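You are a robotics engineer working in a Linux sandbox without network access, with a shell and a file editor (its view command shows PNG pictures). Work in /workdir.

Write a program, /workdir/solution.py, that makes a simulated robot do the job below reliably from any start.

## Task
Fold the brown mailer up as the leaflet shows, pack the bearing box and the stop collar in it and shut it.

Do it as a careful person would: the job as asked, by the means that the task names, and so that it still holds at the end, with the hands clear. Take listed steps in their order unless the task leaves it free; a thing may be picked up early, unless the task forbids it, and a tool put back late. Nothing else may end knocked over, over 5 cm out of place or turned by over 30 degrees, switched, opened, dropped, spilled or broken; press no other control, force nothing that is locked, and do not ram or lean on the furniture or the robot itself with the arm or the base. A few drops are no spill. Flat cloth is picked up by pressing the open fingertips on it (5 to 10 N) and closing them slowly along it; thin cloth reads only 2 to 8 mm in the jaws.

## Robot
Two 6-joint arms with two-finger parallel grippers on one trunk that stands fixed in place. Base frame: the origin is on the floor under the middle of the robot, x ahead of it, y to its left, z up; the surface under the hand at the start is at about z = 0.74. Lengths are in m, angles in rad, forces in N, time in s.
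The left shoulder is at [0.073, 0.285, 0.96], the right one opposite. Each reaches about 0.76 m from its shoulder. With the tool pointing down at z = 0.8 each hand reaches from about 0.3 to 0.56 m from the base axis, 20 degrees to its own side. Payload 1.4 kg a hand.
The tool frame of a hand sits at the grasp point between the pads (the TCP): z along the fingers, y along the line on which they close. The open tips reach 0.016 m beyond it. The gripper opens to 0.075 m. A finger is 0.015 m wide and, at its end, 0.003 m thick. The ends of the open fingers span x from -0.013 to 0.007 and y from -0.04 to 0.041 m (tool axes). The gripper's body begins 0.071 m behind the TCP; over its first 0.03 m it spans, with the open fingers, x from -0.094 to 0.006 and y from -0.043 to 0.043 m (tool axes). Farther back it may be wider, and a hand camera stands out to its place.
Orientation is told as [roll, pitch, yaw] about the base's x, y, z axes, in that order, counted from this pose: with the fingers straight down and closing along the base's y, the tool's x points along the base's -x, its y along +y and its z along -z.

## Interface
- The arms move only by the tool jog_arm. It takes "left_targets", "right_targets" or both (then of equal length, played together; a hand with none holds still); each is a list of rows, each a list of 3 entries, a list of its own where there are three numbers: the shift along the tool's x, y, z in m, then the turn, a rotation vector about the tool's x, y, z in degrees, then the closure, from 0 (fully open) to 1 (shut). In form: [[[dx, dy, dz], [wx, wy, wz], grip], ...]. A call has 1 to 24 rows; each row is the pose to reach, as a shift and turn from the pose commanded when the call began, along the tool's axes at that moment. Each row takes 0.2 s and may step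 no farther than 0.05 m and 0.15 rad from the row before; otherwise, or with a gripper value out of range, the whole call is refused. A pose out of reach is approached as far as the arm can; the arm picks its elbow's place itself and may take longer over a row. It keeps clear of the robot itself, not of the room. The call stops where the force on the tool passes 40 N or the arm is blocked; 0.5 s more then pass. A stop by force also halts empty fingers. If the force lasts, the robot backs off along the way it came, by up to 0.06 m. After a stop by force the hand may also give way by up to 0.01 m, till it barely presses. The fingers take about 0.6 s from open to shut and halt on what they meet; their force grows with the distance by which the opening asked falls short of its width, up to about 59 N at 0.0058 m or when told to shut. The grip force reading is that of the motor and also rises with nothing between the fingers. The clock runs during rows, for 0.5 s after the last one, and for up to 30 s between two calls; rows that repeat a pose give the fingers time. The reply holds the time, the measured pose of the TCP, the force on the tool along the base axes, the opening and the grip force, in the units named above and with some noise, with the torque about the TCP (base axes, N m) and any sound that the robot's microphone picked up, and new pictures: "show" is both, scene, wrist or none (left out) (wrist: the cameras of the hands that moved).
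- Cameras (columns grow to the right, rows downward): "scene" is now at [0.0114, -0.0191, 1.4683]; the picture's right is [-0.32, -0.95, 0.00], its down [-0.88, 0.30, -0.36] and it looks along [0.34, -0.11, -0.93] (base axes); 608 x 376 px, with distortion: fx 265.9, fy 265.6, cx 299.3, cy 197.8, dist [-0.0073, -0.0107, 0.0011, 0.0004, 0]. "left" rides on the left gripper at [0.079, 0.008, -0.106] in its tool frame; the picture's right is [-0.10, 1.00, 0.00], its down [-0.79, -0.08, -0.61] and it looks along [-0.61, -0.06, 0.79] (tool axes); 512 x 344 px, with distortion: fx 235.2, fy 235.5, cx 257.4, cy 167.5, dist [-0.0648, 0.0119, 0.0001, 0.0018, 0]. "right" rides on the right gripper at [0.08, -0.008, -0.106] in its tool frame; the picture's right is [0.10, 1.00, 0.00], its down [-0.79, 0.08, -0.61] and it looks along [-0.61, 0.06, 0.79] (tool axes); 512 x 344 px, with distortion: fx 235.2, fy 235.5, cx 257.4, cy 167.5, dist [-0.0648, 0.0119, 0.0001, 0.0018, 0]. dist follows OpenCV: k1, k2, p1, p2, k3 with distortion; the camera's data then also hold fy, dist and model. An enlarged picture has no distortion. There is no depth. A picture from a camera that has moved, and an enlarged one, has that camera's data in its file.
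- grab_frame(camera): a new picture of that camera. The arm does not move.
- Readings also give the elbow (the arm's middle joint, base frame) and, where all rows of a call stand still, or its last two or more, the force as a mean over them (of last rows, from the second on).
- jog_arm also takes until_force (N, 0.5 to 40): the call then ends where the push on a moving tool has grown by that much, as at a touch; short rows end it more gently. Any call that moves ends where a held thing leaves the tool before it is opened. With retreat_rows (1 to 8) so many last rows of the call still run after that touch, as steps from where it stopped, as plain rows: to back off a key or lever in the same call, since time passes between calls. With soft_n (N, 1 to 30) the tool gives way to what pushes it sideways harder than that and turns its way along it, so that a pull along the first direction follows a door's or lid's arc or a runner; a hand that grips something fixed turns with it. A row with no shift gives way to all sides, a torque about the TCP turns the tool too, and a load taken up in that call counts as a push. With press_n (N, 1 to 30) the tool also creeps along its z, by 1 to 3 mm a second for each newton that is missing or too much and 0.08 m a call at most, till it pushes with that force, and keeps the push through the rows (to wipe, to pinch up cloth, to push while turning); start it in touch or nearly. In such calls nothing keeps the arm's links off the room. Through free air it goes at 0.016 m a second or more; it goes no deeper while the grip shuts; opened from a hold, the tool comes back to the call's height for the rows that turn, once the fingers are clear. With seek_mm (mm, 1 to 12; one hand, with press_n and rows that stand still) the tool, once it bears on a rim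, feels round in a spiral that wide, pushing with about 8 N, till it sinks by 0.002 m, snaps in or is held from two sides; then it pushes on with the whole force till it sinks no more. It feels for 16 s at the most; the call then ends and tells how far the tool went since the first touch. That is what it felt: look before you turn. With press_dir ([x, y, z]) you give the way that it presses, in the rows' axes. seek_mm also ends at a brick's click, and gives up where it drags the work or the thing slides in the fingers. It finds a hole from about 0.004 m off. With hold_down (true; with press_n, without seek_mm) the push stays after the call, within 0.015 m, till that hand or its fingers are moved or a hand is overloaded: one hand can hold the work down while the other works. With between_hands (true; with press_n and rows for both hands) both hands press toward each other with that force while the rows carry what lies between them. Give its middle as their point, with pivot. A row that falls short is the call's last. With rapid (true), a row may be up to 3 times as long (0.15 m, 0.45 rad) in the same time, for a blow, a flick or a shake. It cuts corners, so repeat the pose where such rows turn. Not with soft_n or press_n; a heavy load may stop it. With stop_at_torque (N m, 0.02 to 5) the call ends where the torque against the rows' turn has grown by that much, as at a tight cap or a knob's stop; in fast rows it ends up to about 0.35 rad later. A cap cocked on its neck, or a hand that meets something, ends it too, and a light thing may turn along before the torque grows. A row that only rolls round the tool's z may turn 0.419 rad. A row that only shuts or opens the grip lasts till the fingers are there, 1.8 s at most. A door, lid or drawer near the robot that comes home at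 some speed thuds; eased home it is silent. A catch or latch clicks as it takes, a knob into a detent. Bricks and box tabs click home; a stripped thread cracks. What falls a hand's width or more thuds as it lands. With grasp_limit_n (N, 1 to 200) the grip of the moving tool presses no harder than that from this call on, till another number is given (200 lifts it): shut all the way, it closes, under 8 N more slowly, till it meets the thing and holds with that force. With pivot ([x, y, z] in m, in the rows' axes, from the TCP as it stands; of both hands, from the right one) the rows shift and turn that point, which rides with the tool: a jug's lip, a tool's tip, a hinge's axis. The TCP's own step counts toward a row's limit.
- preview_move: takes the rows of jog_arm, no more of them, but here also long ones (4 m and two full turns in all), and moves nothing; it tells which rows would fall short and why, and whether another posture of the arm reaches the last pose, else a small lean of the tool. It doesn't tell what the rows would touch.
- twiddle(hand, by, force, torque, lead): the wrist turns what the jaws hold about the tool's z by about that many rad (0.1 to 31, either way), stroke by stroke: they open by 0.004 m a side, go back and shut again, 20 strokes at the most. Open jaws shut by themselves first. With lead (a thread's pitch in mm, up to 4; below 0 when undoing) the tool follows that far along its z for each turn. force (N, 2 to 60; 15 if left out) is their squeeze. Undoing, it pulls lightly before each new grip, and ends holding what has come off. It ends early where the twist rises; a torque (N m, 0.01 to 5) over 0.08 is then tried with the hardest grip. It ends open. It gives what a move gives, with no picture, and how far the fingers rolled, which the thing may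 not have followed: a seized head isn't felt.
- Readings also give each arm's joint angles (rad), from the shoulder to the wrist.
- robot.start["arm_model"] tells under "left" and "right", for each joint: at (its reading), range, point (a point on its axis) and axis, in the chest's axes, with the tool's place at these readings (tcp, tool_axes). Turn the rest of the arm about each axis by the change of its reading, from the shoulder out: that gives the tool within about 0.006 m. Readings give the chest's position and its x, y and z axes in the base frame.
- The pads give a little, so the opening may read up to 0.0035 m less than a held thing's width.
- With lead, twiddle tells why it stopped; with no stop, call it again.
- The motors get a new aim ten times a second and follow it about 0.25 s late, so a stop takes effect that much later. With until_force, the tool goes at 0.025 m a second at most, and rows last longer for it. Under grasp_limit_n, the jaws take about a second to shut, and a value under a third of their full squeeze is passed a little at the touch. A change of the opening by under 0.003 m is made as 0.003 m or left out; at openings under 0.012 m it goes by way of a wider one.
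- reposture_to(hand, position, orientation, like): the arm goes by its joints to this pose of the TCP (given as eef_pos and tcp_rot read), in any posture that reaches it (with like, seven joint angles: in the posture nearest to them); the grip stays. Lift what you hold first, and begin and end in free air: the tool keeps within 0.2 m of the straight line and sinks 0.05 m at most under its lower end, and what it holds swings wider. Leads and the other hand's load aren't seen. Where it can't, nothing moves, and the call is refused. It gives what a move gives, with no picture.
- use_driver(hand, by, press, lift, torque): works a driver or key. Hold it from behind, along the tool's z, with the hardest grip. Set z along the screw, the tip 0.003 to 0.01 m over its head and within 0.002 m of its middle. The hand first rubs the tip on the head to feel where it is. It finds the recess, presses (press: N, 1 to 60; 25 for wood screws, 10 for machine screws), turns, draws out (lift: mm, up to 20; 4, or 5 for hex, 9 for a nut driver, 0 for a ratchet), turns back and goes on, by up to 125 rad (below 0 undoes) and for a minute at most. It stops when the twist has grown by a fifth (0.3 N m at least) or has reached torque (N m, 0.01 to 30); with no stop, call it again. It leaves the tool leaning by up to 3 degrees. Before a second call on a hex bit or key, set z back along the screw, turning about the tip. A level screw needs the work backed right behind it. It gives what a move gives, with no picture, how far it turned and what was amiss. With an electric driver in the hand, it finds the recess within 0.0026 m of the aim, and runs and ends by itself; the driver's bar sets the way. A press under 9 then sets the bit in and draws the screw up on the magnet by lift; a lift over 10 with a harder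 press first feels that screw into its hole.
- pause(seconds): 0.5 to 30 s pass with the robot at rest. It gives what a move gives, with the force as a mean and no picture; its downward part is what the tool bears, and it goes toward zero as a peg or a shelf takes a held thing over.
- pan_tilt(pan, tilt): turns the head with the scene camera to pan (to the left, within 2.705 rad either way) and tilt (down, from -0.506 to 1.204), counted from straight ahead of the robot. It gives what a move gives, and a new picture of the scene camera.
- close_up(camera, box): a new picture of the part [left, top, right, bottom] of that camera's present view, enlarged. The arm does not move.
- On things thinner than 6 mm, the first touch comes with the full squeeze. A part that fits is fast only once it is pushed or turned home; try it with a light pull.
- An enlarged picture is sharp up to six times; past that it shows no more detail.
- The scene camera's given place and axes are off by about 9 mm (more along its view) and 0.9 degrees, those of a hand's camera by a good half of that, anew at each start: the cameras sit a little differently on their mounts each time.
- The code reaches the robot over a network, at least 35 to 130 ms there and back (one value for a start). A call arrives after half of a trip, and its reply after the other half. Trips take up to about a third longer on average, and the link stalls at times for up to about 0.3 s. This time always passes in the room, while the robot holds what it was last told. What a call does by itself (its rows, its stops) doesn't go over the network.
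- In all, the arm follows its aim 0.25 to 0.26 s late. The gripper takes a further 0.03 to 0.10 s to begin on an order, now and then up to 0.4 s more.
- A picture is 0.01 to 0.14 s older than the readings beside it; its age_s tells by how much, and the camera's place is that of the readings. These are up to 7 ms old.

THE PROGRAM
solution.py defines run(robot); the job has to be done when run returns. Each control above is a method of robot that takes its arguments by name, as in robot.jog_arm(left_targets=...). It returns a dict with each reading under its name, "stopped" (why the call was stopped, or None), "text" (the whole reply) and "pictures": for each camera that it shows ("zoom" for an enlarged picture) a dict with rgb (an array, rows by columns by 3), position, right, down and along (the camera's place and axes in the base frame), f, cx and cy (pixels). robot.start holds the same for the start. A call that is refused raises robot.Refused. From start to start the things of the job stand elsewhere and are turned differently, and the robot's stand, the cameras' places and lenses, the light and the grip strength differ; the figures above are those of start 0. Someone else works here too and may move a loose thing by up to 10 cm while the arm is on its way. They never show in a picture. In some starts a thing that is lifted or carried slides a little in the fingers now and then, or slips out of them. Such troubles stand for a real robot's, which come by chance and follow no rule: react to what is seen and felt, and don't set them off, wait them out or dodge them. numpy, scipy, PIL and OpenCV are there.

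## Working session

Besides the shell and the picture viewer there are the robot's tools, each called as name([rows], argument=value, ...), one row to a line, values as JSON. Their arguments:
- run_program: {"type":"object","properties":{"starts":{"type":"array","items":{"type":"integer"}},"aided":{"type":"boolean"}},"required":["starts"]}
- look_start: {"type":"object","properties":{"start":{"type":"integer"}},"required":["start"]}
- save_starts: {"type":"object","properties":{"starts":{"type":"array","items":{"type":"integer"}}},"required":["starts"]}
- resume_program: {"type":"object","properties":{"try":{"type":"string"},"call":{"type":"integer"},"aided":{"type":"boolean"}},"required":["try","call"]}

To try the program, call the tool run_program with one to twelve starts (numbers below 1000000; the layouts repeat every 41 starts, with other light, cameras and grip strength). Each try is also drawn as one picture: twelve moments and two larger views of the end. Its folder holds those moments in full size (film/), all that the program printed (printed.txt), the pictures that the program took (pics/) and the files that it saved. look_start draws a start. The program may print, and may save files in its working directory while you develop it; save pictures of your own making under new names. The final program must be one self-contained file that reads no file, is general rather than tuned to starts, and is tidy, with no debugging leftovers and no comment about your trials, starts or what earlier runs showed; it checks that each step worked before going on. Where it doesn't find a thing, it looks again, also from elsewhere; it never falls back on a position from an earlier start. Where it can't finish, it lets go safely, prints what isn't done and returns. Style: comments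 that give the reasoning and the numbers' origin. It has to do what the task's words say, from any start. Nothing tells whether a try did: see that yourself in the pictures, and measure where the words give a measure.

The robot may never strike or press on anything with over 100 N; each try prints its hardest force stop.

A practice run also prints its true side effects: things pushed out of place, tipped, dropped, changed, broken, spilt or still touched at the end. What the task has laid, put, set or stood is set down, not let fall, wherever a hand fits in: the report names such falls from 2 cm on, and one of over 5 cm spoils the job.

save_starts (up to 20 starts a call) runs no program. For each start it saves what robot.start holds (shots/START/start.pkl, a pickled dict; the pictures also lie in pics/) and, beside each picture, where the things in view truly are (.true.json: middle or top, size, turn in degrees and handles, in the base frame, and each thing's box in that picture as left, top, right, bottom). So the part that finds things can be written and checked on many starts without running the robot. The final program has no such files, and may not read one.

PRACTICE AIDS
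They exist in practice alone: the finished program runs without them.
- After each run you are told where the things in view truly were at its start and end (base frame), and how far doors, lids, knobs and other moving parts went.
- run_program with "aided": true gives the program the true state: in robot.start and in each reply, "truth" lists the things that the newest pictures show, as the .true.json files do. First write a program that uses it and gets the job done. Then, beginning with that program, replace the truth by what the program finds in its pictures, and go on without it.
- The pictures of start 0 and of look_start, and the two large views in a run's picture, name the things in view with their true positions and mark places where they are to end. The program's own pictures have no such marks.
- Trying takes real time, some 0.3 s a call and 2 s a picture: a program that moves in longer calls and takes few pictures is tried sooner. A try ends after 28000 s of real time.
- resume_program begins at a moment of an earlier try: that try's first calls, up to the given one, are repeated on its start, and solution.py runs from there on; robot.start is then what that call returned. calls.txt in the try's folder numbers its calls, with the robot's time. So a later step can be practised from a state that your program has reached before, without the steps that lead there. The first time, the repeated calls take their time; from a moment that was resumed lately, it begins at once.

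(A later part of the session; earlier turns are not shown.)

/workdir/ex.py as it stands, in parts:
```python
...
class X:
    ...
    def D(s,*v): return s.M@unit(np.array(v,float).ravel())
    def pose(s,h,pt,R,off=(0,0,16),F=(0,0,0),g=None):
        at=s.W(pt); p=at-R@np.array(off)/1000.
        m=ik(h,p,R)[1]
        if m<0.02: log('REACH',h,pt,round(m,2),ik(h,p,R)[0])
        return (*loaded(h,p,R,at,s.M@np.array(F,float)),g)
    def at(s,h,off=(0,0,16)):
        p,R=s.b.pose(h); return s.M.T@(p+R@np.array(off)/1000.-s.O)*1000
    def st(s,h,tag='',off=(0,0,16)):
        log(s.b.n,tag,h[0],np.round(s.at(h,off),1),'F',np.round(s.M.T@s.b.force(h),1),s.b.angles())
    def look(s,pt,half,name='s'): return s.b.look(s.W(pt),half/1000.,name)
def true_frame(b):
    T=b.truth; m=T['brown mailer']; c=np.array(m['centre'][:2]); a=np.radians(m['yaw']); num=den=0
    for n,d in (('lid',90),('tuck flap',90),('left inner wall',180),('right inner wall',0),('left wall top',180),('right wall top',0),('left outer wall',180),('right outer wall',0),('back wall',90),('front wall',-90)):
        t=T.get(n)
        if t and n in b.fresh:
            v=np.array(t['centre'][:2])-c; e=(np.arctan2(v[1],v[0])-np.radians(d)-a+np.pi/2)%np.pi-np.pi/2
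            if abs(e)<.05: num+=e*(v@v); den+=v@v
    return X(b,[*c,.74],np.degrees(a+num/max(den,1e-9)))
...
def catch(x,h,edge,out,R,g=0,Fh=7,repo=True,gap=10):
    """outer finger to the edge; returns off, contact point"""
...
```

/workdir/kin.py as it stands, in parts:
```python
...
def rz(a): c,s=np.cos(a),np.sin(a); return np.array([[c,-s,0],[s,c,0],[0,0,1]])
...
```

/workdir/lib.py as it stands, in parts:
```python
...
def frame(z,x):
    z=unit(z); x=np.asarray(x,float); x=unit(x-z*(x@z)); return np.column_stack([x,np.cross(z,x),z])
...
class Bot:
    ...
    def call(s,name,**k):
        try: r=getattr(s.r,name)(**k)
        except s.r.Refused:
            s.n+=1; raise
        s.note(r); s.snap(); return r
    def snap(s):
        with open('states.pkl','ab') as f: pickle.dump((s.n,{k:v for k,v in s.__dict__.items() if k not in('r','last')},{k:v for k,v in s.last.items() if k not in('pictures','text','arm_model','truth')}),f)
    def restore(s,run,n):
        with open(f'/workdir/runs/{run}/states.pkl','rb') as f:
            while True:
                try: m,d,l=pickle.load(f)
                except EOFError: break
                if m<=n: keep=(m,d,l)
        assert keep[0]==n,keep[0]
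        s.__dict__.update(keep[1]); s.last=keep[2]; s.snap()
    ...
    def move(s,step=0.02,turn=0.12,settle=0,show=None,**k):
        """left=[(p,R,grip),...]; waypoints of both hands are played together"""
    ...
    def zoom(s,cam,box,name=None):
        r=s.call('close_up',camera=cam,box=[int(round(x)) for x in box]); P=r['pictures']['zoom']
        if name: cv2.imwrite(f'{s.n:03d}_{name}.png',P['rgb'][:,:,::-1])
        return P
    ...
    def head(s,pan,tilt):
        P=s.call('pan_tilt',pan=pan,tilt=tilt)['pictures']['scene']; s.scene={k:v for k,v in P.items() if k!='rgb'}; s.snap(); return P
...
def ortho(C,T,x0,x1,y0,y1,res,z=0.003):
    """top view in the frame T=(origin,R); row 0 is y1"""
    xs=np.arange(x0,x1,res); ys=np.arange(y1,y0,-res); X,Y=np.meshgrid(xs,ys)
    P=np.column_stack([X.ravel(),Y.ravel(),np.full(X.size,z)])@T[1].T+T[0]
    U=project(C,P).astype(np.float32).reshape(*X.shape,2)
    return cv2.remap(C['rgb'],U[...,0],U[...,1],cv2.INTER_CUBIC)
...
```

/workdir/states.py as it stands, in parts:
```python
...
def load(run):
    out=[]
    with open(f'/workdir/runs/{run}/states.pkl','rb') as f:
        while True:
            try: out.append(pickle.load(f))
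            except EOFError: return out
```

```bash
cd /workdir; ./rr
```

```text
/workdir/runs/011_start17/
4 hold l [-39.6 -82.2 5.8] F [-0.2 -1.7 15.3] | M [0.416, -0.052, 0.742] -105.0 
6 table r [151.2 -81.2 -0.2] F [2.6 -0.4 12.7] | M [0.416, -0.052, 0.742] -105.0 
7 seek r [150.1 -81.9 0.2] F [7.1 0.4 9.1] | M [0.416, -0.052, 0.742] -105.0 
8 edge r [143.3 -80. 0.5] F [1.8 0.1 -0.9] | M [0.416, -0.052, 0.742] -105.0 
9 edge r [141.8 -80.6 0.5] F [7.2 -1.3 1.7] | M [0.416, -0.052, 0.742] -105.0 
10 a5 r [141.2 -80.8 1.4] F [7.5 0.5 -0.7] RFE=1 | M [0.416, -0.052, 0.742] -105.0 
11 a10 r [141.4 -80.7 4.1] F [6.5 0. -0.4] RFE=4 | M [0.416, -0.052, 0.742] -104.0 
12 a20 r [111.4 -69.4 23.1] F [0.1 0.3 -0.3] | M [0.416, -0.052, 0.742] -104.0 
13 a30 r [111.7 -71.1 29.4] F [-0.2 0.1 -0.4] | M [0.416, -0.052, 0.742] -104.0 
14 a40 r [113.5 -74.8 34.3] F [0.4 0.2 0.1] | M [0.416, -0.052, 0.742] -104.0 
16 a45 r [124.2 -80. 33.1] F [0.6 0.1 -0.2] | M [0.416, -0.052, 0.742] -104.0 
17 a55 r [116.8 -80.5 35.8] F [0.8 -0.8 0.2] | M [0.416, -0.052, 0.742] -104.0 
18 a65 r [109.1 -80.5 38.2] F [0.8 -0.7 0.3] | M [0.416, -0.052, 0.742] -104.0 
20 back55 r [114.9 -82.1 35.6] F [-0.6 0.5 -0.4] | M [0.416, -0.052, 0.742] -104.0 
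21 back45 r [122.6 -80.9 31.9] F [-0.5 0.3 0.2] | M [0.416, -0.052, 0.742] -104.0 
22 back35 r [129.5 -80.3 28. ] F [-0.5 0.5 0.1] | M [0.416, -0.052, 0.742] -104.0 
23 back25 r [135.8 -80. 23.8] F [-0.5 0.2 0.4] | M [0.416, -0.052, 0.742] -104.0 
24 back25 r [153.9 -79.7 28.6] F [-0.7 0.6 -0.4] | M [0.416, -0.052, 0.742] -104.0 
25 wait r [154.3 -79.9 28.6] F [-0.5 0.3 -0.3] | M [0.416, -0.052, 0.742] -104.0 
27 under r [127.5 -82.4 19.1] F [0.3 -2.1 0.3] | M [0.416, -0.052, 0.742] -104.0 
28 top90 r [96.3 -80.8 39.4] F [0.6 -0.3 -0.2] | M [0.416, -0.052, 0.742] -104.0 
29 rel r [125.2 -79.8 19. ] F [-0.5 0.1 0.7] | M [0.416, -0.052, 0.742] -104.0 
30 wait r [125.3 -80. 18.8] F [-0.2 -0.1 0.4] | M [0.416, -0.052, 0.742] -104.0 
31 top120 r [76.8 -82.2 37.7] F [0.6 -0.9 0.7] | M [0.416, -0.052, 0.742] -104.0 
32 rel r [124.9 -80.3 20.2] F [-0.2 0.1 0.2] | M [0.416, -0.052, 0.742] -104.0 
33 wait r [125.2 -80.6 20. ] F [-0.1 -0.1 0.5] | M [0.416, -0.052, 0.742] -104.0 
34 top150 r [61.3 -81.7 25.9] F [0.6 -0.5 0.6] | M [0.416, -0.052, 0.742] -104.0 
35 rel r [125. -79.7 19.3] F [-0.1 -0.4 0.6] | M [0.416, -0.052, 0.742] -104.0 
36 wait r [125.3 -79.8 19.1] F [-0.2 0.1 0.3] | M [0.416, -0.052, 0.742] -104.0 
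37 top175 r [54.5 -82.4 10.6] F [1. -0.6 0.7] | M [0.416, -0.052, 0.742] -104.0 
38 rel r [125.3 -79.5 18.9] F [-0.1 -0.1 0.5] | M [0.416, -0.052, 0.742] -104.0 
39 wait r [125.6 -79.7 18.6] F [-0.2 0. 0.3] | M [0.416, -0.052, 0.742] -104.0 
28.02:12
```

```bash
cd /workdir; cat > solution.py <<'E'
import sys; sys.path.insert(0,'/workdir')
from ex import *
def run(robot):
    b=Bot(robot); b.restore('011_start17',9); x=X(b,[.416,-.052,.74],-104.7); D=x.D
    h='right'; t=np.radians(20)
    R=frame(D(-np.sin(t),0,-np.cos(t)),D(0,-1,0)); u=-83
    off=(0,-37.5,16); e=x.at(h,off)
    P=lambda pt,F=(0,0,0),g=0: x.pose(h,pt,R,off,F,g)
    L=51
    def arc(a,r,F=0,T=0,dn=1.5):
        a=np.radians(a); d=np.array([np.cos(a),0,np.sin(a)]); n=np.array([-np.sin(a),0,np.cos(a)])
        return e+[-L,0,1.5]+r*d-dn*n,-F*d+T*n
    b.zoom('right',[150,110,240,170],'R')
    for a in (4,7,9,11,13,15,17,19):
        b.move(right=P(*arc(a,L,7,1)),step=.003,settle=2); x.st(h,f'a{a}',off)
        b.zoom('right',[150,110,240,170],'R')
    b.head(2.5,0)
E
```

```text
(no output)
```

resume_program(try="011_start17", call=9, aided=true)

```text
start 17: the program ran to its end; ended at 29 s after 18 calls; force stops 0; side effects: spares mailer front is still touched; spares mailer right front ear is still touched; picture: runs/012_start17/film.png
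truly, at the start (base frame, m): brown mailer middle [0.416, -0.052, 0.741], turned -105.0 degrees; bearing box middle [0.534, 0.222, 0.749], turned 45.0 degrees; brown mailer inside top [0.42, -0.053, 0.743], turned -105.0 degrees; stop collar middle [0.528, -0.239, 0.748], turned 26.0 degrees; brown mailer right inner wall middle [0.367, -0.24, 0.742], turned to -0.0 degrees (shut 90.0, open 0.0); brown mailer right wall top middle [0.376, -0.207, 0.742], turned to -0.0 degrees (shut 90.0, open 0.0); brown mailer right outer wall middle [0.385, -0.173, 0.742], turned to 0.0 degrees (shut 90.0, open 0.0); brown mailer right front ear middle [0.303, -0.141, 0.742], turned to 0.0 degrees (shut 90.0, open 0.0); brown mailer left inner wall middle [0.465, 0.136, 0.742], turned to 0.0 degrees (shut 90.0, open 0.0)
truly, at the end (base frame, m): brown mailer middle [0.416, -0.052, 0.742], turned -104.0 degrees; bearing box middle [0.534, 0.222, 0.749], turned 45.0 degrees; brown mailer right front ear middle [0.304, -0.141, 0.747], turned to 11.9 degrees (shut 90.0, open 0.0); brown mailer front wall middle [0.332, -0.03, 0.741], turned to -0.0 degrees (shut 90.0, open 0.0); brown mailer left front ear middle [0.361, 0.081, 0.742], turned to 0.0 degrees (shut 90.0, open 0.0); brown mailer right outer wall middle [0.385, -0.173, 0.742], turned to -0.0 degrees (shut 90.0, open 0.0); brown mailer left outer wall middle [0.448, 0.069, 0.742], turned to 0.0 degrees (shut 90.0, open 0.0); brown mailer right inner wall middle [0.368, -0.24, 0.742], turned to -0.0 degrees (shut 90.0, open 0.0); brown mailer left wall top middle [0.456, 0.103, 0.742], turned to -0.0 degrees (shut 90.0, open 0.0); brown mailer left inner wall middle [0.465, 0.136, 0.742], turned to -0.0 degrees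 (shut 90.0, open 0.0); brown mailer right back ear middle [0.472, -0.185, 0.742], turned to 0.0 degrees (shut 90.0, open 0.0); brown mailer back wall middle [0.502, -0.074, 0.742], turned to -0.0 degrees (shut 90.0, open 0.0); brown mailer left back ear middle [0.529, 0.038, 0.742], turned to 0.0 degrees (shut 90.0, open 0.0); brown mailer right lid wing middle [0.559, -0.198, 0.742], turned to 0.0 degrees (shut 90.0, open 0.0); brown mailer lid middle [0.585, -0.095, 0.742], turned to 0.0 degrees (shut 90.0, open 0.0); brown mailer left lid wing middle [0.612, 0.006, 0.742], turned to 0.0 degrees (shut 90.0, open 0.0)
truly, parts that move: brown mailer right inner wall turns from 90 (shut) to 0 (open) degrees: -0 at the start, -0 to -0 on the way, -0 at the end; brown mailer right wall top turns from 90 (shut) to 0 (open) degrees: -0 at the start, -0 to -0 on the way, -0 at the end; brown mailer right outer wall turns from 90 (shut) to 0 (open) degrees: 0 at the start, 0 to 0 on the way, -0 at the end; brown mailer right front ear turns from 90 (shut) to 0 (open) degrees: 0 at the start, 0 to 11.9 on the way, 11.9 at the end; brown mailer left inner wall turns from 90 (shut) to 0 (open) degrees: 0 at the start, 0 to 0 on the way, -0 at the end; brown mailer front wall turns from 90 (shut) to 0 (open) degrees: 0 at the start, 0 to 0 on the way, -0 at the end; brown mailer left front ear turns from 90 (shut) to 0 (open) degrees: -0 at the start, -0 to -0 on the way, 0 at the end; brown mailer left outer wall turns from 90 (shut) to 0 (open) degrees: 0 at the start, 0 to 0 on the way, 0 at the end
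```

```bash
cd /workdir; ./rr 3 .8
```

```text
/workdir/runs/012_start17/
11 a4 r [141.4 -80.1 1.2] F [7.4 0.2 0. ] RFE=0 | M [0.416, -0.052, 0.742] -105.0 
13 a7 r [141.6 -80.4 1.8] F [6.8 0.3 -0.8] RFE=2 | M [0.416, -0.052, 0.742] -105.0 
15 a9 r [141.5 -80.3 3.4] F [6.5 0.2 -0.6] RFE=3 | M [0.416, -0.052, 0.742] -105.0 
17 a11 r [141.2 -80.1 5. ] F [7.3 -0.3 -0.7] RFE=5 | M [0.416, -0.052, 0.742] -104.0 
19 a13 r [141.5 -80.2 6.1] F [6.3 -0.5 -0.7] RFE=6 | M [0.416, -0.052, 0.742] -104.0 
21 a15 r [140.9 -80.3 8.4] F [6.7 -0.3 -0.6] RFE=8 | M [0.416, -0.052, 0.742] -104.0 
23 a17 r [140.9 -80.1 9.7] F [6.8 -0.3 -0.4] RFE=10 | M [0.416, -0.052, 0.742] -104.0 
25 a19 r [140.7 -80.2 10.9] F [7. -0.5 -0. ] RFE=11 | M [0.416, -0.052, 0.742] -104.0 
28.02:14
```

View /workdir/v/m.png

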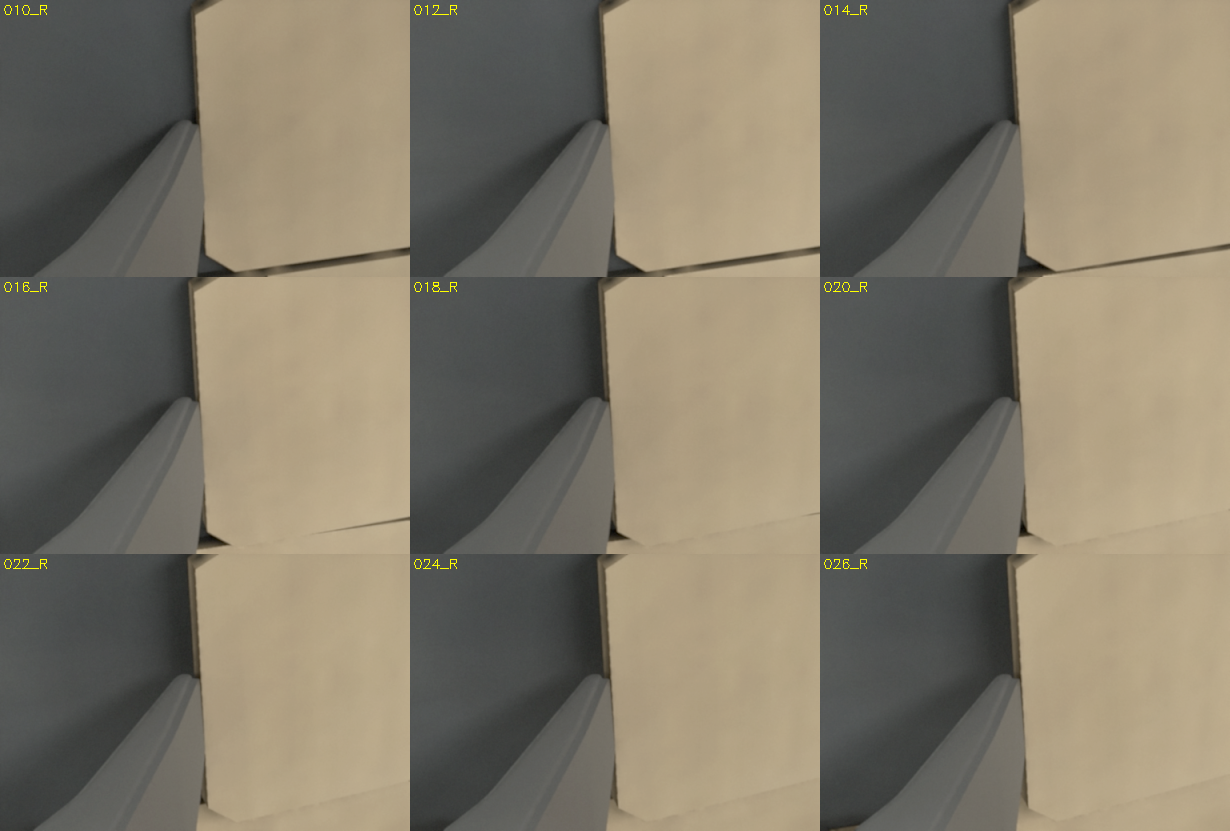

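```bash
cd /workdir; python3 - <<'E'
s=open('solution.py').read()
s=s[:s.index("    b.zoom('right'")]+'''    for a in range(6,66,4):
        b.move(right=P(*arc(a,L,7,1.5)),step=.003,settle=1); x.st(h,f'a{a}',off)
        if a in (22,30,38,46,54,62): b.zoom('right',[150,110,240,170],'R')
    e2=x.at(h,off)
    b.move(right=[P(e2),P(e2+[30,0,5])],step=.003,settle=2); x.st(h,f'rel',off)
    b.call('pause',seconds=10); x.st(h,'wait')
'''
open('solution.py','w').write(s)
E
```

```text
(no output)
```

resume_program(try="011_start17", call=9, aided=true)

```text
start 17: the program ran to its end; ended at 47 s after 23 calls; force stops 0; side effects: spares mailer front is still touched; picture: runs/013_start17/film.png
truly, at the start (base frame, m): brown mailer middle [0.416, -0.052, 0.741], turned -105.0 degrees; bearing box middle [0.534, 0.222, 0.749], turned 45.0 degrees; brown mailer inside top [0.42, -0.053, 0.743], turned -105.0 degrees; stop collar middle [0.528, -0.239, 0.748], turned 26.0 degrees; brown mailer right inner wall middle [0.367, -0.24, 0.742], turned to -0.0 degrees (shut 90.0, open 0.0); brown mailer right wall top middle [0.376, -0.207, 0.742], turned to -0.0 degrees (shut 90.0, open 0.0); brown mailer right outer wall middle [0.385, -0.173, 0.742], turned to 0.0 degrees (shut 90.0, open 0.0); brown mailer right front ear middle [0.303, -0.141, 0.742], turned to 0.0 degrees (shut 90.0, open 0.0); brown mailer left inner wall middle [0.465, 0.136, 0.742], turned to 0.0 degrees (shut 90.0, open 0.0)
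truly, at the end (base frame, m): brown mailer middle [0.416, -0.052, 0.742], turned -104.0 degrees; bearing box middle [0.534, 0.222, 0.749], turned 45.0 degrees; brown mailer inside top [0.42, -0.053, 0.743], turned -104.0 degrees; stop collar middle [0.528, -0.239, 0.748], turned 26.0 degrees; brown mailer front wall middle [0.332, -0.03, 0.741], turned to -0.0 degrees (shut 90.0, open 0.0); brown mailer right front ear middle [0.304, -0.139, 0.752], turned to 24.8 degrees (shut 90.0, open 0.0); brown mailer left front ear middle [0.361, 0.081, 0.742], turned to 0.0 degrees (shut 90.0, open 0.0); brown mailer right outer wall middle [0.385, -0.173, 0.742], turned to -0.0 degrees (shut 90.0, open 0.0); brown mailer left outer wall middle [0.448, 0.069, 0.742], turned to 0.0 degrees (shut 90.0, open 0.0); brown mailer right wall top middle [0.376, -0.207, 0.742], turned to -0.0 degrees (shut 90.0, open 0.0); brown mailer right inner wall middle [0.368, -0.24, 0.742], turned to -0.0 degrees (shut 90.0, open 0.0); brown mailer left wall top middle [0.456, 0.103, 0.742], turned to -0.0 degrees (shut 90.0, open 0.0); brown mailer left inner wall middle [0.465, 0.136, 0.742], turned to -0.0 degrees (shut 90.0, open 0.0); brown mailer back wall middle [0.502, -0.074, 0.742], turned to -0.0 degrees (shut 90.0, open 0.0); brown mailer left back ear middle [0.529, 0.038, 0.742], turned to 0.0 degrees (shut 90.0, open 0.0); brown mailer right back ear middle [0.472, -0.185, 0.742], turned to 0.0 degrees (shut 90.0, open 0.0)
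truly, parts that move: brown mailer right inner wall turns from 90 (shut) to 0 (open) degrees: -0 at the start, -0 to -0 on the way, -0 at the end; brown mailer right wall top turns from 90 (shut) to 0 (open) degrees: -0 at the start, -0 to -0 on the way, -0 at the end; brown mailer right outer wall turns from 90 (shut) to 0 (open) degrees: 0 at the start, 0 to 0 on the way, -0 at the end; brown mailer right front ear turns from 90 (shut) to 0 (open) degrees: 0 at the start, 0 to 51.7 on the way, 24.8 at the end; brown mailer left inner wall turns from 90 (shut) to 0 (open) degrees: 0 at the start, 0 to 0 on the way, -0 at the end; brown mailer front wall turns from 90 (shut) to 0 (open) degrees: -0 at the start, -0 to -0 on the way, -0 at the end; brown mailer left front ear turns from 90 (shut) to 0 (open) degrees: 0 at the start, 0 to 0 on the way, 0 at the end; brown mailer left outer wall turns from 90 (shut) to 0 (open) degrees: 0 at the start, 0 to 0 on the way, 0 at the end
```

```bash
cd /workdir; ./rr 3 .6 | sed 's/| M.*//'
```

```text
/workdir/runs/013_start17/
10 a6 r [141.5 -80.2 1.4] F [7.1 0.2 -1.1] RFE=1 
11 a10 r [141.6 -80.1 4.3] F [7.5 -0.3 -0.2] RFE=4 
12 a14 r [141. -79.9 8.1] F [5.9 -0. -1.2] RFE=8 
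13 a18 r [140.7 -80. 11.4] F [8.1 0.9 -0.5] RFE=12 
14 a22 r [139.9 -80.1 14.2] F [5.9 -0.4 1.3] RFE=15 
16 a26 r [138.8 -80. 17.8] F [6.9 -0.6 0.2] RFE=19 
17 a30 r [137.9 -80. 20.3] F [7.4 0.3 -0.3] RFE=22 
19 a34 r [136.4 -79.8 24.3] F [6.7 -0.2 1. ] RFE=27 
20 a38 r [135.3 -80.1 27.2] F [7.6 -0.1 1.1] RFE=30 
22 a42 r [133.2 -79.7 30.1] F [5.9 0.5 2.6] RFE=34 
23 a46 r [131.5 -80.1 32.7] F [5.6 -0.6 2.9] RFE=38 
25 a50 r [129.4 -80. 35.3] F [6.5 1.8 4.4] RFE=41 
26 a54 r [126. -79.9 39.2] F [7.1 -0.2 5.9] RFE=47 
28 a58 r [125.1 -79.9 39.7] F [6.4 -0.3 3.8] RFE=49 
29 a62 r [123.1 -79.8 41.5] F [6.4 0.5 4.4] RFE=52 
31 rel r [152.3 -78.9 45.8] F [-0.5 0.4 -0.2] RFE=25 
32 wait r [117.3 -78.9 58.4] F [-0.4 0.4 -0.3] RFE=25 
28.02:16
```

```bash
cd /workdir; cat > solution.py <<'E'
import sys; sys.path.insert(0,'/workdir')
from ex import *
def run(robot):
    b=Bot(robot); b.restore('013_start17',32); x=X(b,[.416,-.052,.74],-104.7); D=x.D
    h='right'; t=np.radians(20)
    R=frame(D(-np.sin(t),0,-np.cos(t)),D(0,-1,0)); e=np.array([141.5,-83,0.5])
    L=51
    def arc(a,r,F=0,T=0,dn=1.5):
        a=np.radians(a); d=np.array([np.cos(a),0,np.sin(a)]); n=np.array([-np.sin(a),0,np.cos(a)])
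        return e+[-L,0,1.5]+r*d-dn*n,-F*d+T*n
    off=(0,0,16); P=lambda pt,F=(0,0,0),g=1: x.pose(h,pt,R,off,F,g)
    b.move(right=P(arc(40,100)[0]),settle=3)
    b.move(right=[P(arc(5,80)[0]),P(arc(8,50)[0]),P(arc(20,40)[0])],step=.01); x.st(h,'under')
    for top,hold in ((90,0),(90,0),(90,20),(120,0),(150,0),(175,0)):
        A=list(range(45,top+1,15))+[top]
        b.move(right=[P(arc(a,38,dn=4)[0]) for a in A],step=.01,settle=2); x.st(h,f'top{top}')
        if hold: b.call('pause',seconds=hold); x.st(h,'held')
        b.move(right=[P(arc(a,38,dn=4)[0]) for a in A[::-1]+[25]],step=.01,settle=2); x.st(h,f'rel')
        b.call('pause',seconds=20); x.st(h,'wait')
    x.look((100,-80,30),100)
E
```

```text
(no output)
```

resume_program(try="013_start17", call=32, aided=true)

```text
start 17: the program ran to its end; ended at 228 s after 22 calls; force stops 0; side effects: spares mailer front is still touched; picture: runs/014_start17/film.png
truly, at the start (base frame, m): brown mailer middle [0.416, -0.052, 0.741], turned -105.0 degrees; bearing box middle [0.534, 0.222, 0.749], turned 45.0 degrees; brown mailer inside top [0.42, -0.053, 0.743], turned -105.0 degrees; stop collar middle [0.528, -0.239, 0.748], turned 26.0 degrees; brown mailer right inner wall middle [0.367, -0.24, 0.742], turned to -0.0 degrees (shut 90.0, open 0.0); brown mailer right wall top middle [0.376, -0.207, 0.742], turned to -0.0 degrees (shut 90.0, open 0.0); brown mailer right outer wall middle [0.385, -0.173, 0.742], turned to 0.0 degrees (shut 90.0, open 0.0); brown mailer right front ear middle [0.303, -0.141, 0.742], turned to 0.0 degrees (shut 90.0, open 0.0); brown mailer left inner wall middle [0.465, 0.136, 0.742], turned to 0.0 degrees (shut 90.0, open 0.0)
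truly, at the end (base frame, m): brown mailer middle [0.416, -0.052, 0.742], turned -104.0 degrees; bearing box middle [0.534, 0.222, 0.749], turned 45.0 degrees; brown mailer inside top [0.42, -0.053, 0.743], turned -104.0 degrees; stop collar middle [0.528, -0.239, 0.748], turned 26.0 degrees; brown mailer right front ear middle [0.31, -0.118, 0.767], turned to 87.2 degrees (shut 90.0, open 0.0); brown mailer front wall middle [0.332, -0.03, 0.741], turned to -0.0 degrees (shut 90.0, open 0.0); brown mailer left front ear middle [0.361, 0.081, 0.742], turned to 0.0 degrees (shut 90.0, open 0.0); brown mailer right outer wall middle [0.385, -0.173, 0.742], turned to -0.0 degrees (shut 90.0, open 0.0); brown mailer right wall top middle [0.376, -0.207, 0.742], turned to -0.0 degrees (shut 90.0, open 0.0); brown mailer right inner wall middle [0.368, -0.24, 0.742], turned to 0.0 degrees (shut 90.0, open 0.0); brown mailer left outer wall middle [0.448, 0.069, 0.742], turned to 0.0 degrees (shut 90.0, open 0.0); brown mailer left wall top middle [0.456, 0.103, 0.742], turned to -0.0 degrees (shut 90.0, open 0.0); brown mailer left inner wall middle [0.465, 0.136, 0.742], turned to -0.0 degrees (shut 90.0, open 0.0); brown mailer right back ear middle [0.472, -0.185, 0.742], turned to -0.0 degrees (shut 90.0, open 0.0); brown mailer back wall middle [0.502, -0.074, 0.742], turned to -0.0 degrees (shut 90.0, open 0.0); brown mailer left back ear middle [0.529, 0.038, 0.742], turned to 0.0 degrees (shut 90.0, open 0.0)
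truly, parts that move: brown mailer right inner wall turns from 90 (shut) to 0 (open) degrees: -0 at the start, -0 to -0 on the way, 0 at the end; brown mailer right wall top turns from 90 (shut) to 0 (open) degrees: -0 at the start, -0 to -0 on the way, -0 at the end; brown mailer right outer wall turns from 90 (shut) to 0 (open) degrees: 0 at the start, 0 to 0 on the way, -0 at the end; brown mailer right front ear turns from 90 (shut) to 0 (open) degrees: 0 at the start, 0 to 165.4 on the way, 87.2 at the end; brown mailer left inner wall turns from 90 (shut) to 0 (open) degrees: 0 at the start, 0 to 0 on the way, -0 at the end; brown mailer front wall turns from 90 (shut) to 0 (open) degrees: -0 at the start, -0 to -0 on the way, -0 at the end; brown mailer left front ear turns from 90 (shut) to 0 (open) degrees: 0 at the start, 0 to 0 on the way, 0 at the end; brown mailer left outer wall turns from 90 (shut) to 0 (open) degrees: 0 at the start, 0 to 0 on the way, 0 at the end
```

```bash
cd /workdir; ./rr 3 .6 | sed 's/| M.*//'
```

```text
/workdir/runs/014_start17/
34 under r [138.3 -84.3 10.2] F [2.7 -0.4 0.6] RFE=26 
35 top90 r [101.8 -84. 37.7] F [1.2 -0.6 0. ] RFE=80 
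36 rel r [127.5 -82.3 16.2] F [0. 0.1 0.7] RFE=47 
37 wait r [127.8 -82.6 15.8] F [-0. 0. 0.4] RFE=46 
38 top90 r [100.4 -84.5 37. ] F [1.5 -0.4 -0.2] RFE=82 
39 rel r [127.1 -82.6 15.7] F [0.1 0.2 0.6] RFE=47 
40 wait r [127.5 -82.9 15.4] F [0. -0.1 0.4] RFE=47 
41 top90 r [100.1 -84.6 37.2] F [1.2 -0.3 -0.4] RFE=82 
42 held r [99.4 -84.3 37.5] F [1.2 -0.2 -0.6] RFE=83 
43 rel r [126.3 -81.7 15.9] F [-0.2 0. 0.7] RFE=48 
44 wait r [126.7 -82.2 15.5] F [-0.1 -0.1 0.4] RFE=48 
45 top120 r [80.8 -84.7 36.2] F [1.6 -0.4 0.4] RFE=112 
46 rel r [126.7 -81.5 15.6] F [-0.4 0.1 0.5] RFE=58 
47 wait r [127. -82. 15.3] F [-0.1 -0.1 0.3] RFE=58 
48 top150 r [63.1 -83.7 24.5] F [1.9 -0.4 0.7] RFE=142 
49 rel r [125.5 -82.6 15.8] F [-0.2 -0. 0.3] RFE=75 
50 wait r [126. -82.9 15.5] F [-0.2 -0.1 0.4] RFE=75 
51 top175 r [55.3 -84.5 11.1] F [1.1 -0.2 1. ] RFE=165 
52 rel r [127. -82. 16.5] F [-0.4 0.1 0.8] RFE=87 
53 wait r [127.2 -82.5 15.7] F [-0.1 0. 0.4] RFE=87 
28.02:23
```

```bash
cd /workdir
python3 - <<'E'
import sys; sys.path.insert(0,'/workdir')
from lib import *
ims=[]
for i in range(20):
    s=pickle.load(open(f'shots/{i}/start.pkl','rb')); C=s['pictures']['scene']
    O=ortho(C,(np.array([0,0,.74]),rz(-np.pi/2)),-.7,.7,.0,1.0,.004,0)[:,:,::-1]
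    O=(255*(O/255.)**.6).astype(np.uint8).copy()
    for x in(.2,.4,.6,.8): cv2.line(O,(0,int((1-x)/.004)),(349,int((1-x)/.004)),(0,200,255),1)
    cv2.line(O,(175,0),(175,250),(0,200,255),1)
    cv2.putText(O,str(i),(5,20),0,0.7,(0,255,255),2); ims.append(O[:250,:350])
cv2.imwrite('v/m.png',np.vstack([np.hstack(ims[r*5:r*5+5]) for r in range(4)]))
E
```

```text
(no output)
```

View /workdir/v/m.png

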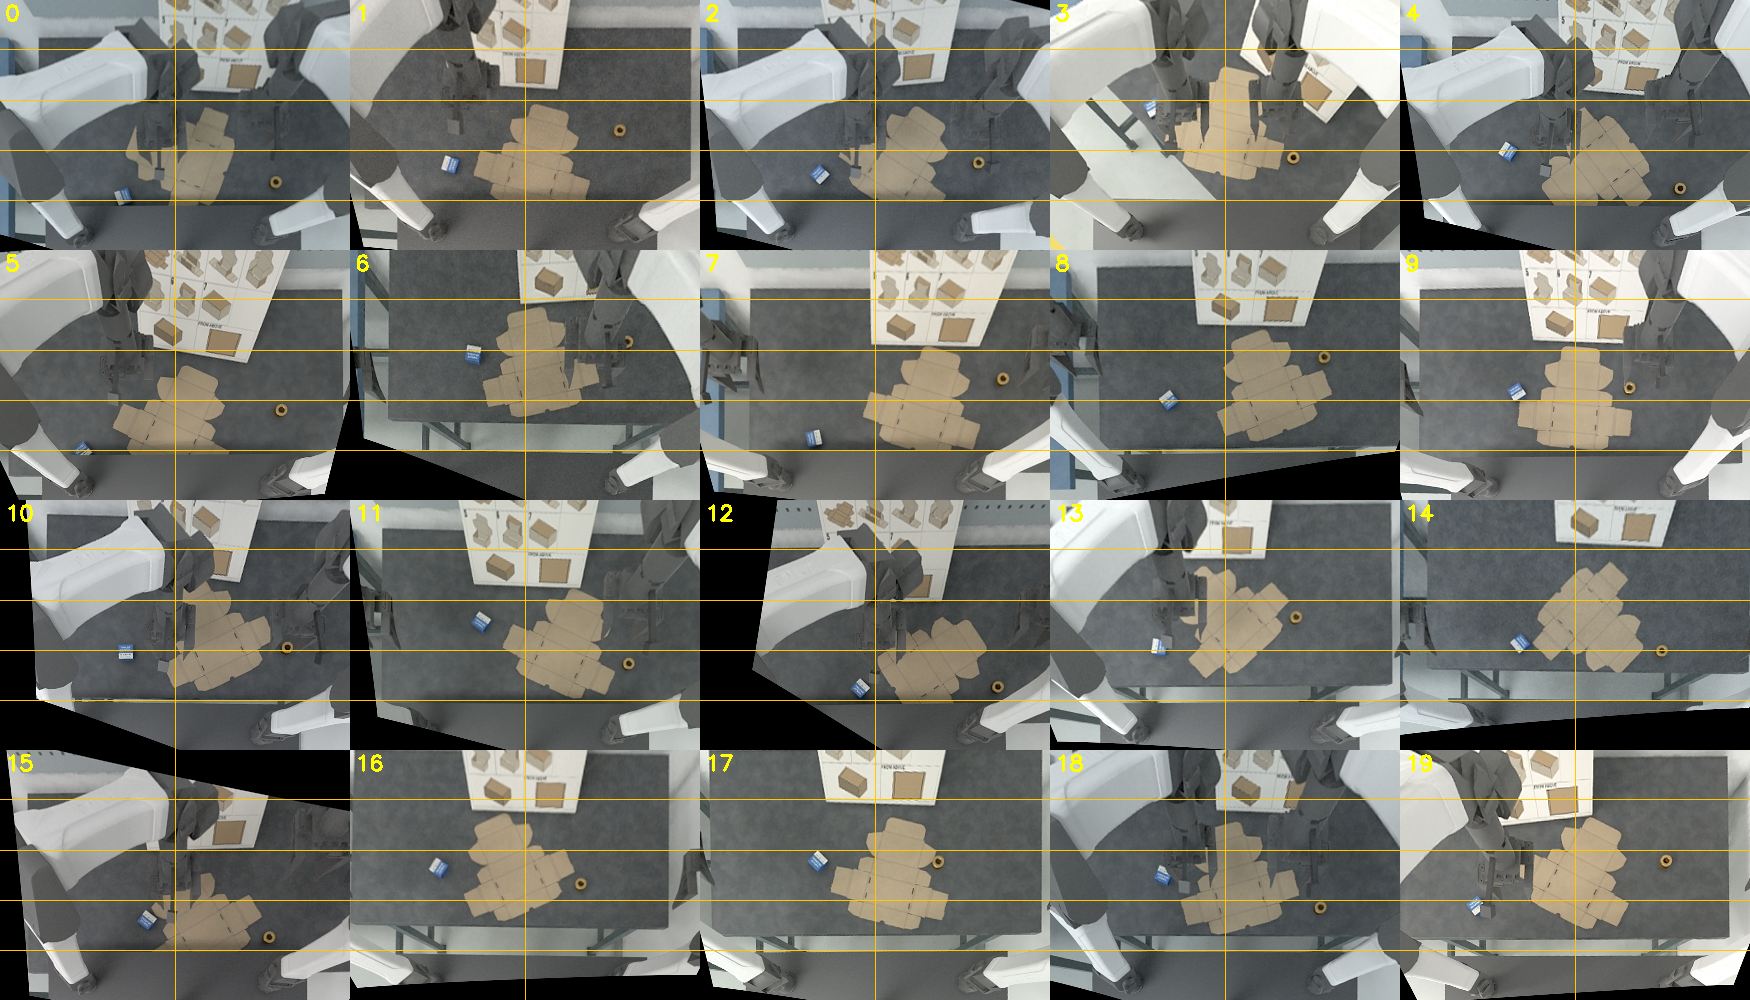

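```bash
cd /workdir
cat > solution.py <<'E'
import sys; sys.path.insert(0,'/workdir')
from ex import *
def run(robot):
    b=Bot(robot); b.head(0,1.2); x=true_frame(b); D=x.D
    RL=frame(D(.6,.1,-1),D(0,-1,0))
    hold(x,'left',(-40,-83),RL)
    h='right'; t=np.radians(20)
    R=frame(D(-np.sin(t),0,-np.cos(t)),D(0,-1,0)); u=-83
    off,e=catch(x,h,(141,u),(1,0),R,g=.6)
    P=lambda pt,F=(0,0,0),g=.6: x.pose(h,pt,R,off,F,g)
    L=51
    def arc(a,r,F=0,T=0,dn=1.5):
        a=np.radians(a); d=np.array([np.cos(a),0,np.sin(a)]); n=np.array([-np.sin(a),0,np.cos(a)])
        return e+[-L,0,1.5]+r*d-dn*n,-F*d+T*n
    b.move(right=[P(*arc(a,L,8,1.2)) for a in np.arange(2.5,60.1,2.5)],step=.02); x.st(h,'lift',off)
    e2=x.at(h,off)
    b.move(right=[P(e2),P(e2+[35,0,5])],step=.006,settle=0); x.st(h,f'rel',off)
    off=(0,0,16); P=lambda pt,F=(0,0,0),g=1: x.pose(h,pt,R,off,F,g)
    b.move(right=[P(arc(30,90)[0]),P(arc(3,70)[0]),P(arc(5,42)[0])],step=.01); x.st(h,'under')
    for top,F in ((90,0),(175,0),(180,10)):
        A=list(range(15,top+1,15))
        b.move(right=[P(arc(a,38,dn=4)[0]) for a in A],step=.015,settle=1); x.st(h,f'top{top}')
        if F: b.move(right=P(x.at(h),(0,0,-F)),settle=5); x.st(h,'pressed')
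        b.move(right=[P(arc(a,38,dn=4)[0]) for a in A[::-2]+[25]],step=.02,settle=1); x.st(h,f'rel')
    b.move(right=[P(arc(30,80)[0]),P(arc(90,80)[0]),P(arc(125,60)[0]),P(arc(115,38)[0])]+[P(arc(a,38,dn=-4)[0]) for a in (90,70,50,30,10)],step=.015,settle=1); x.st(h,'unfold')
    b.move(right=[P(arc(a,38,dn=-4)[0]) for a in (30,50,70,90,115)],step=.015,settle=1); x.st(h,'rel')
    b.head(2.5,0)
E
```

```text
(no output)
```

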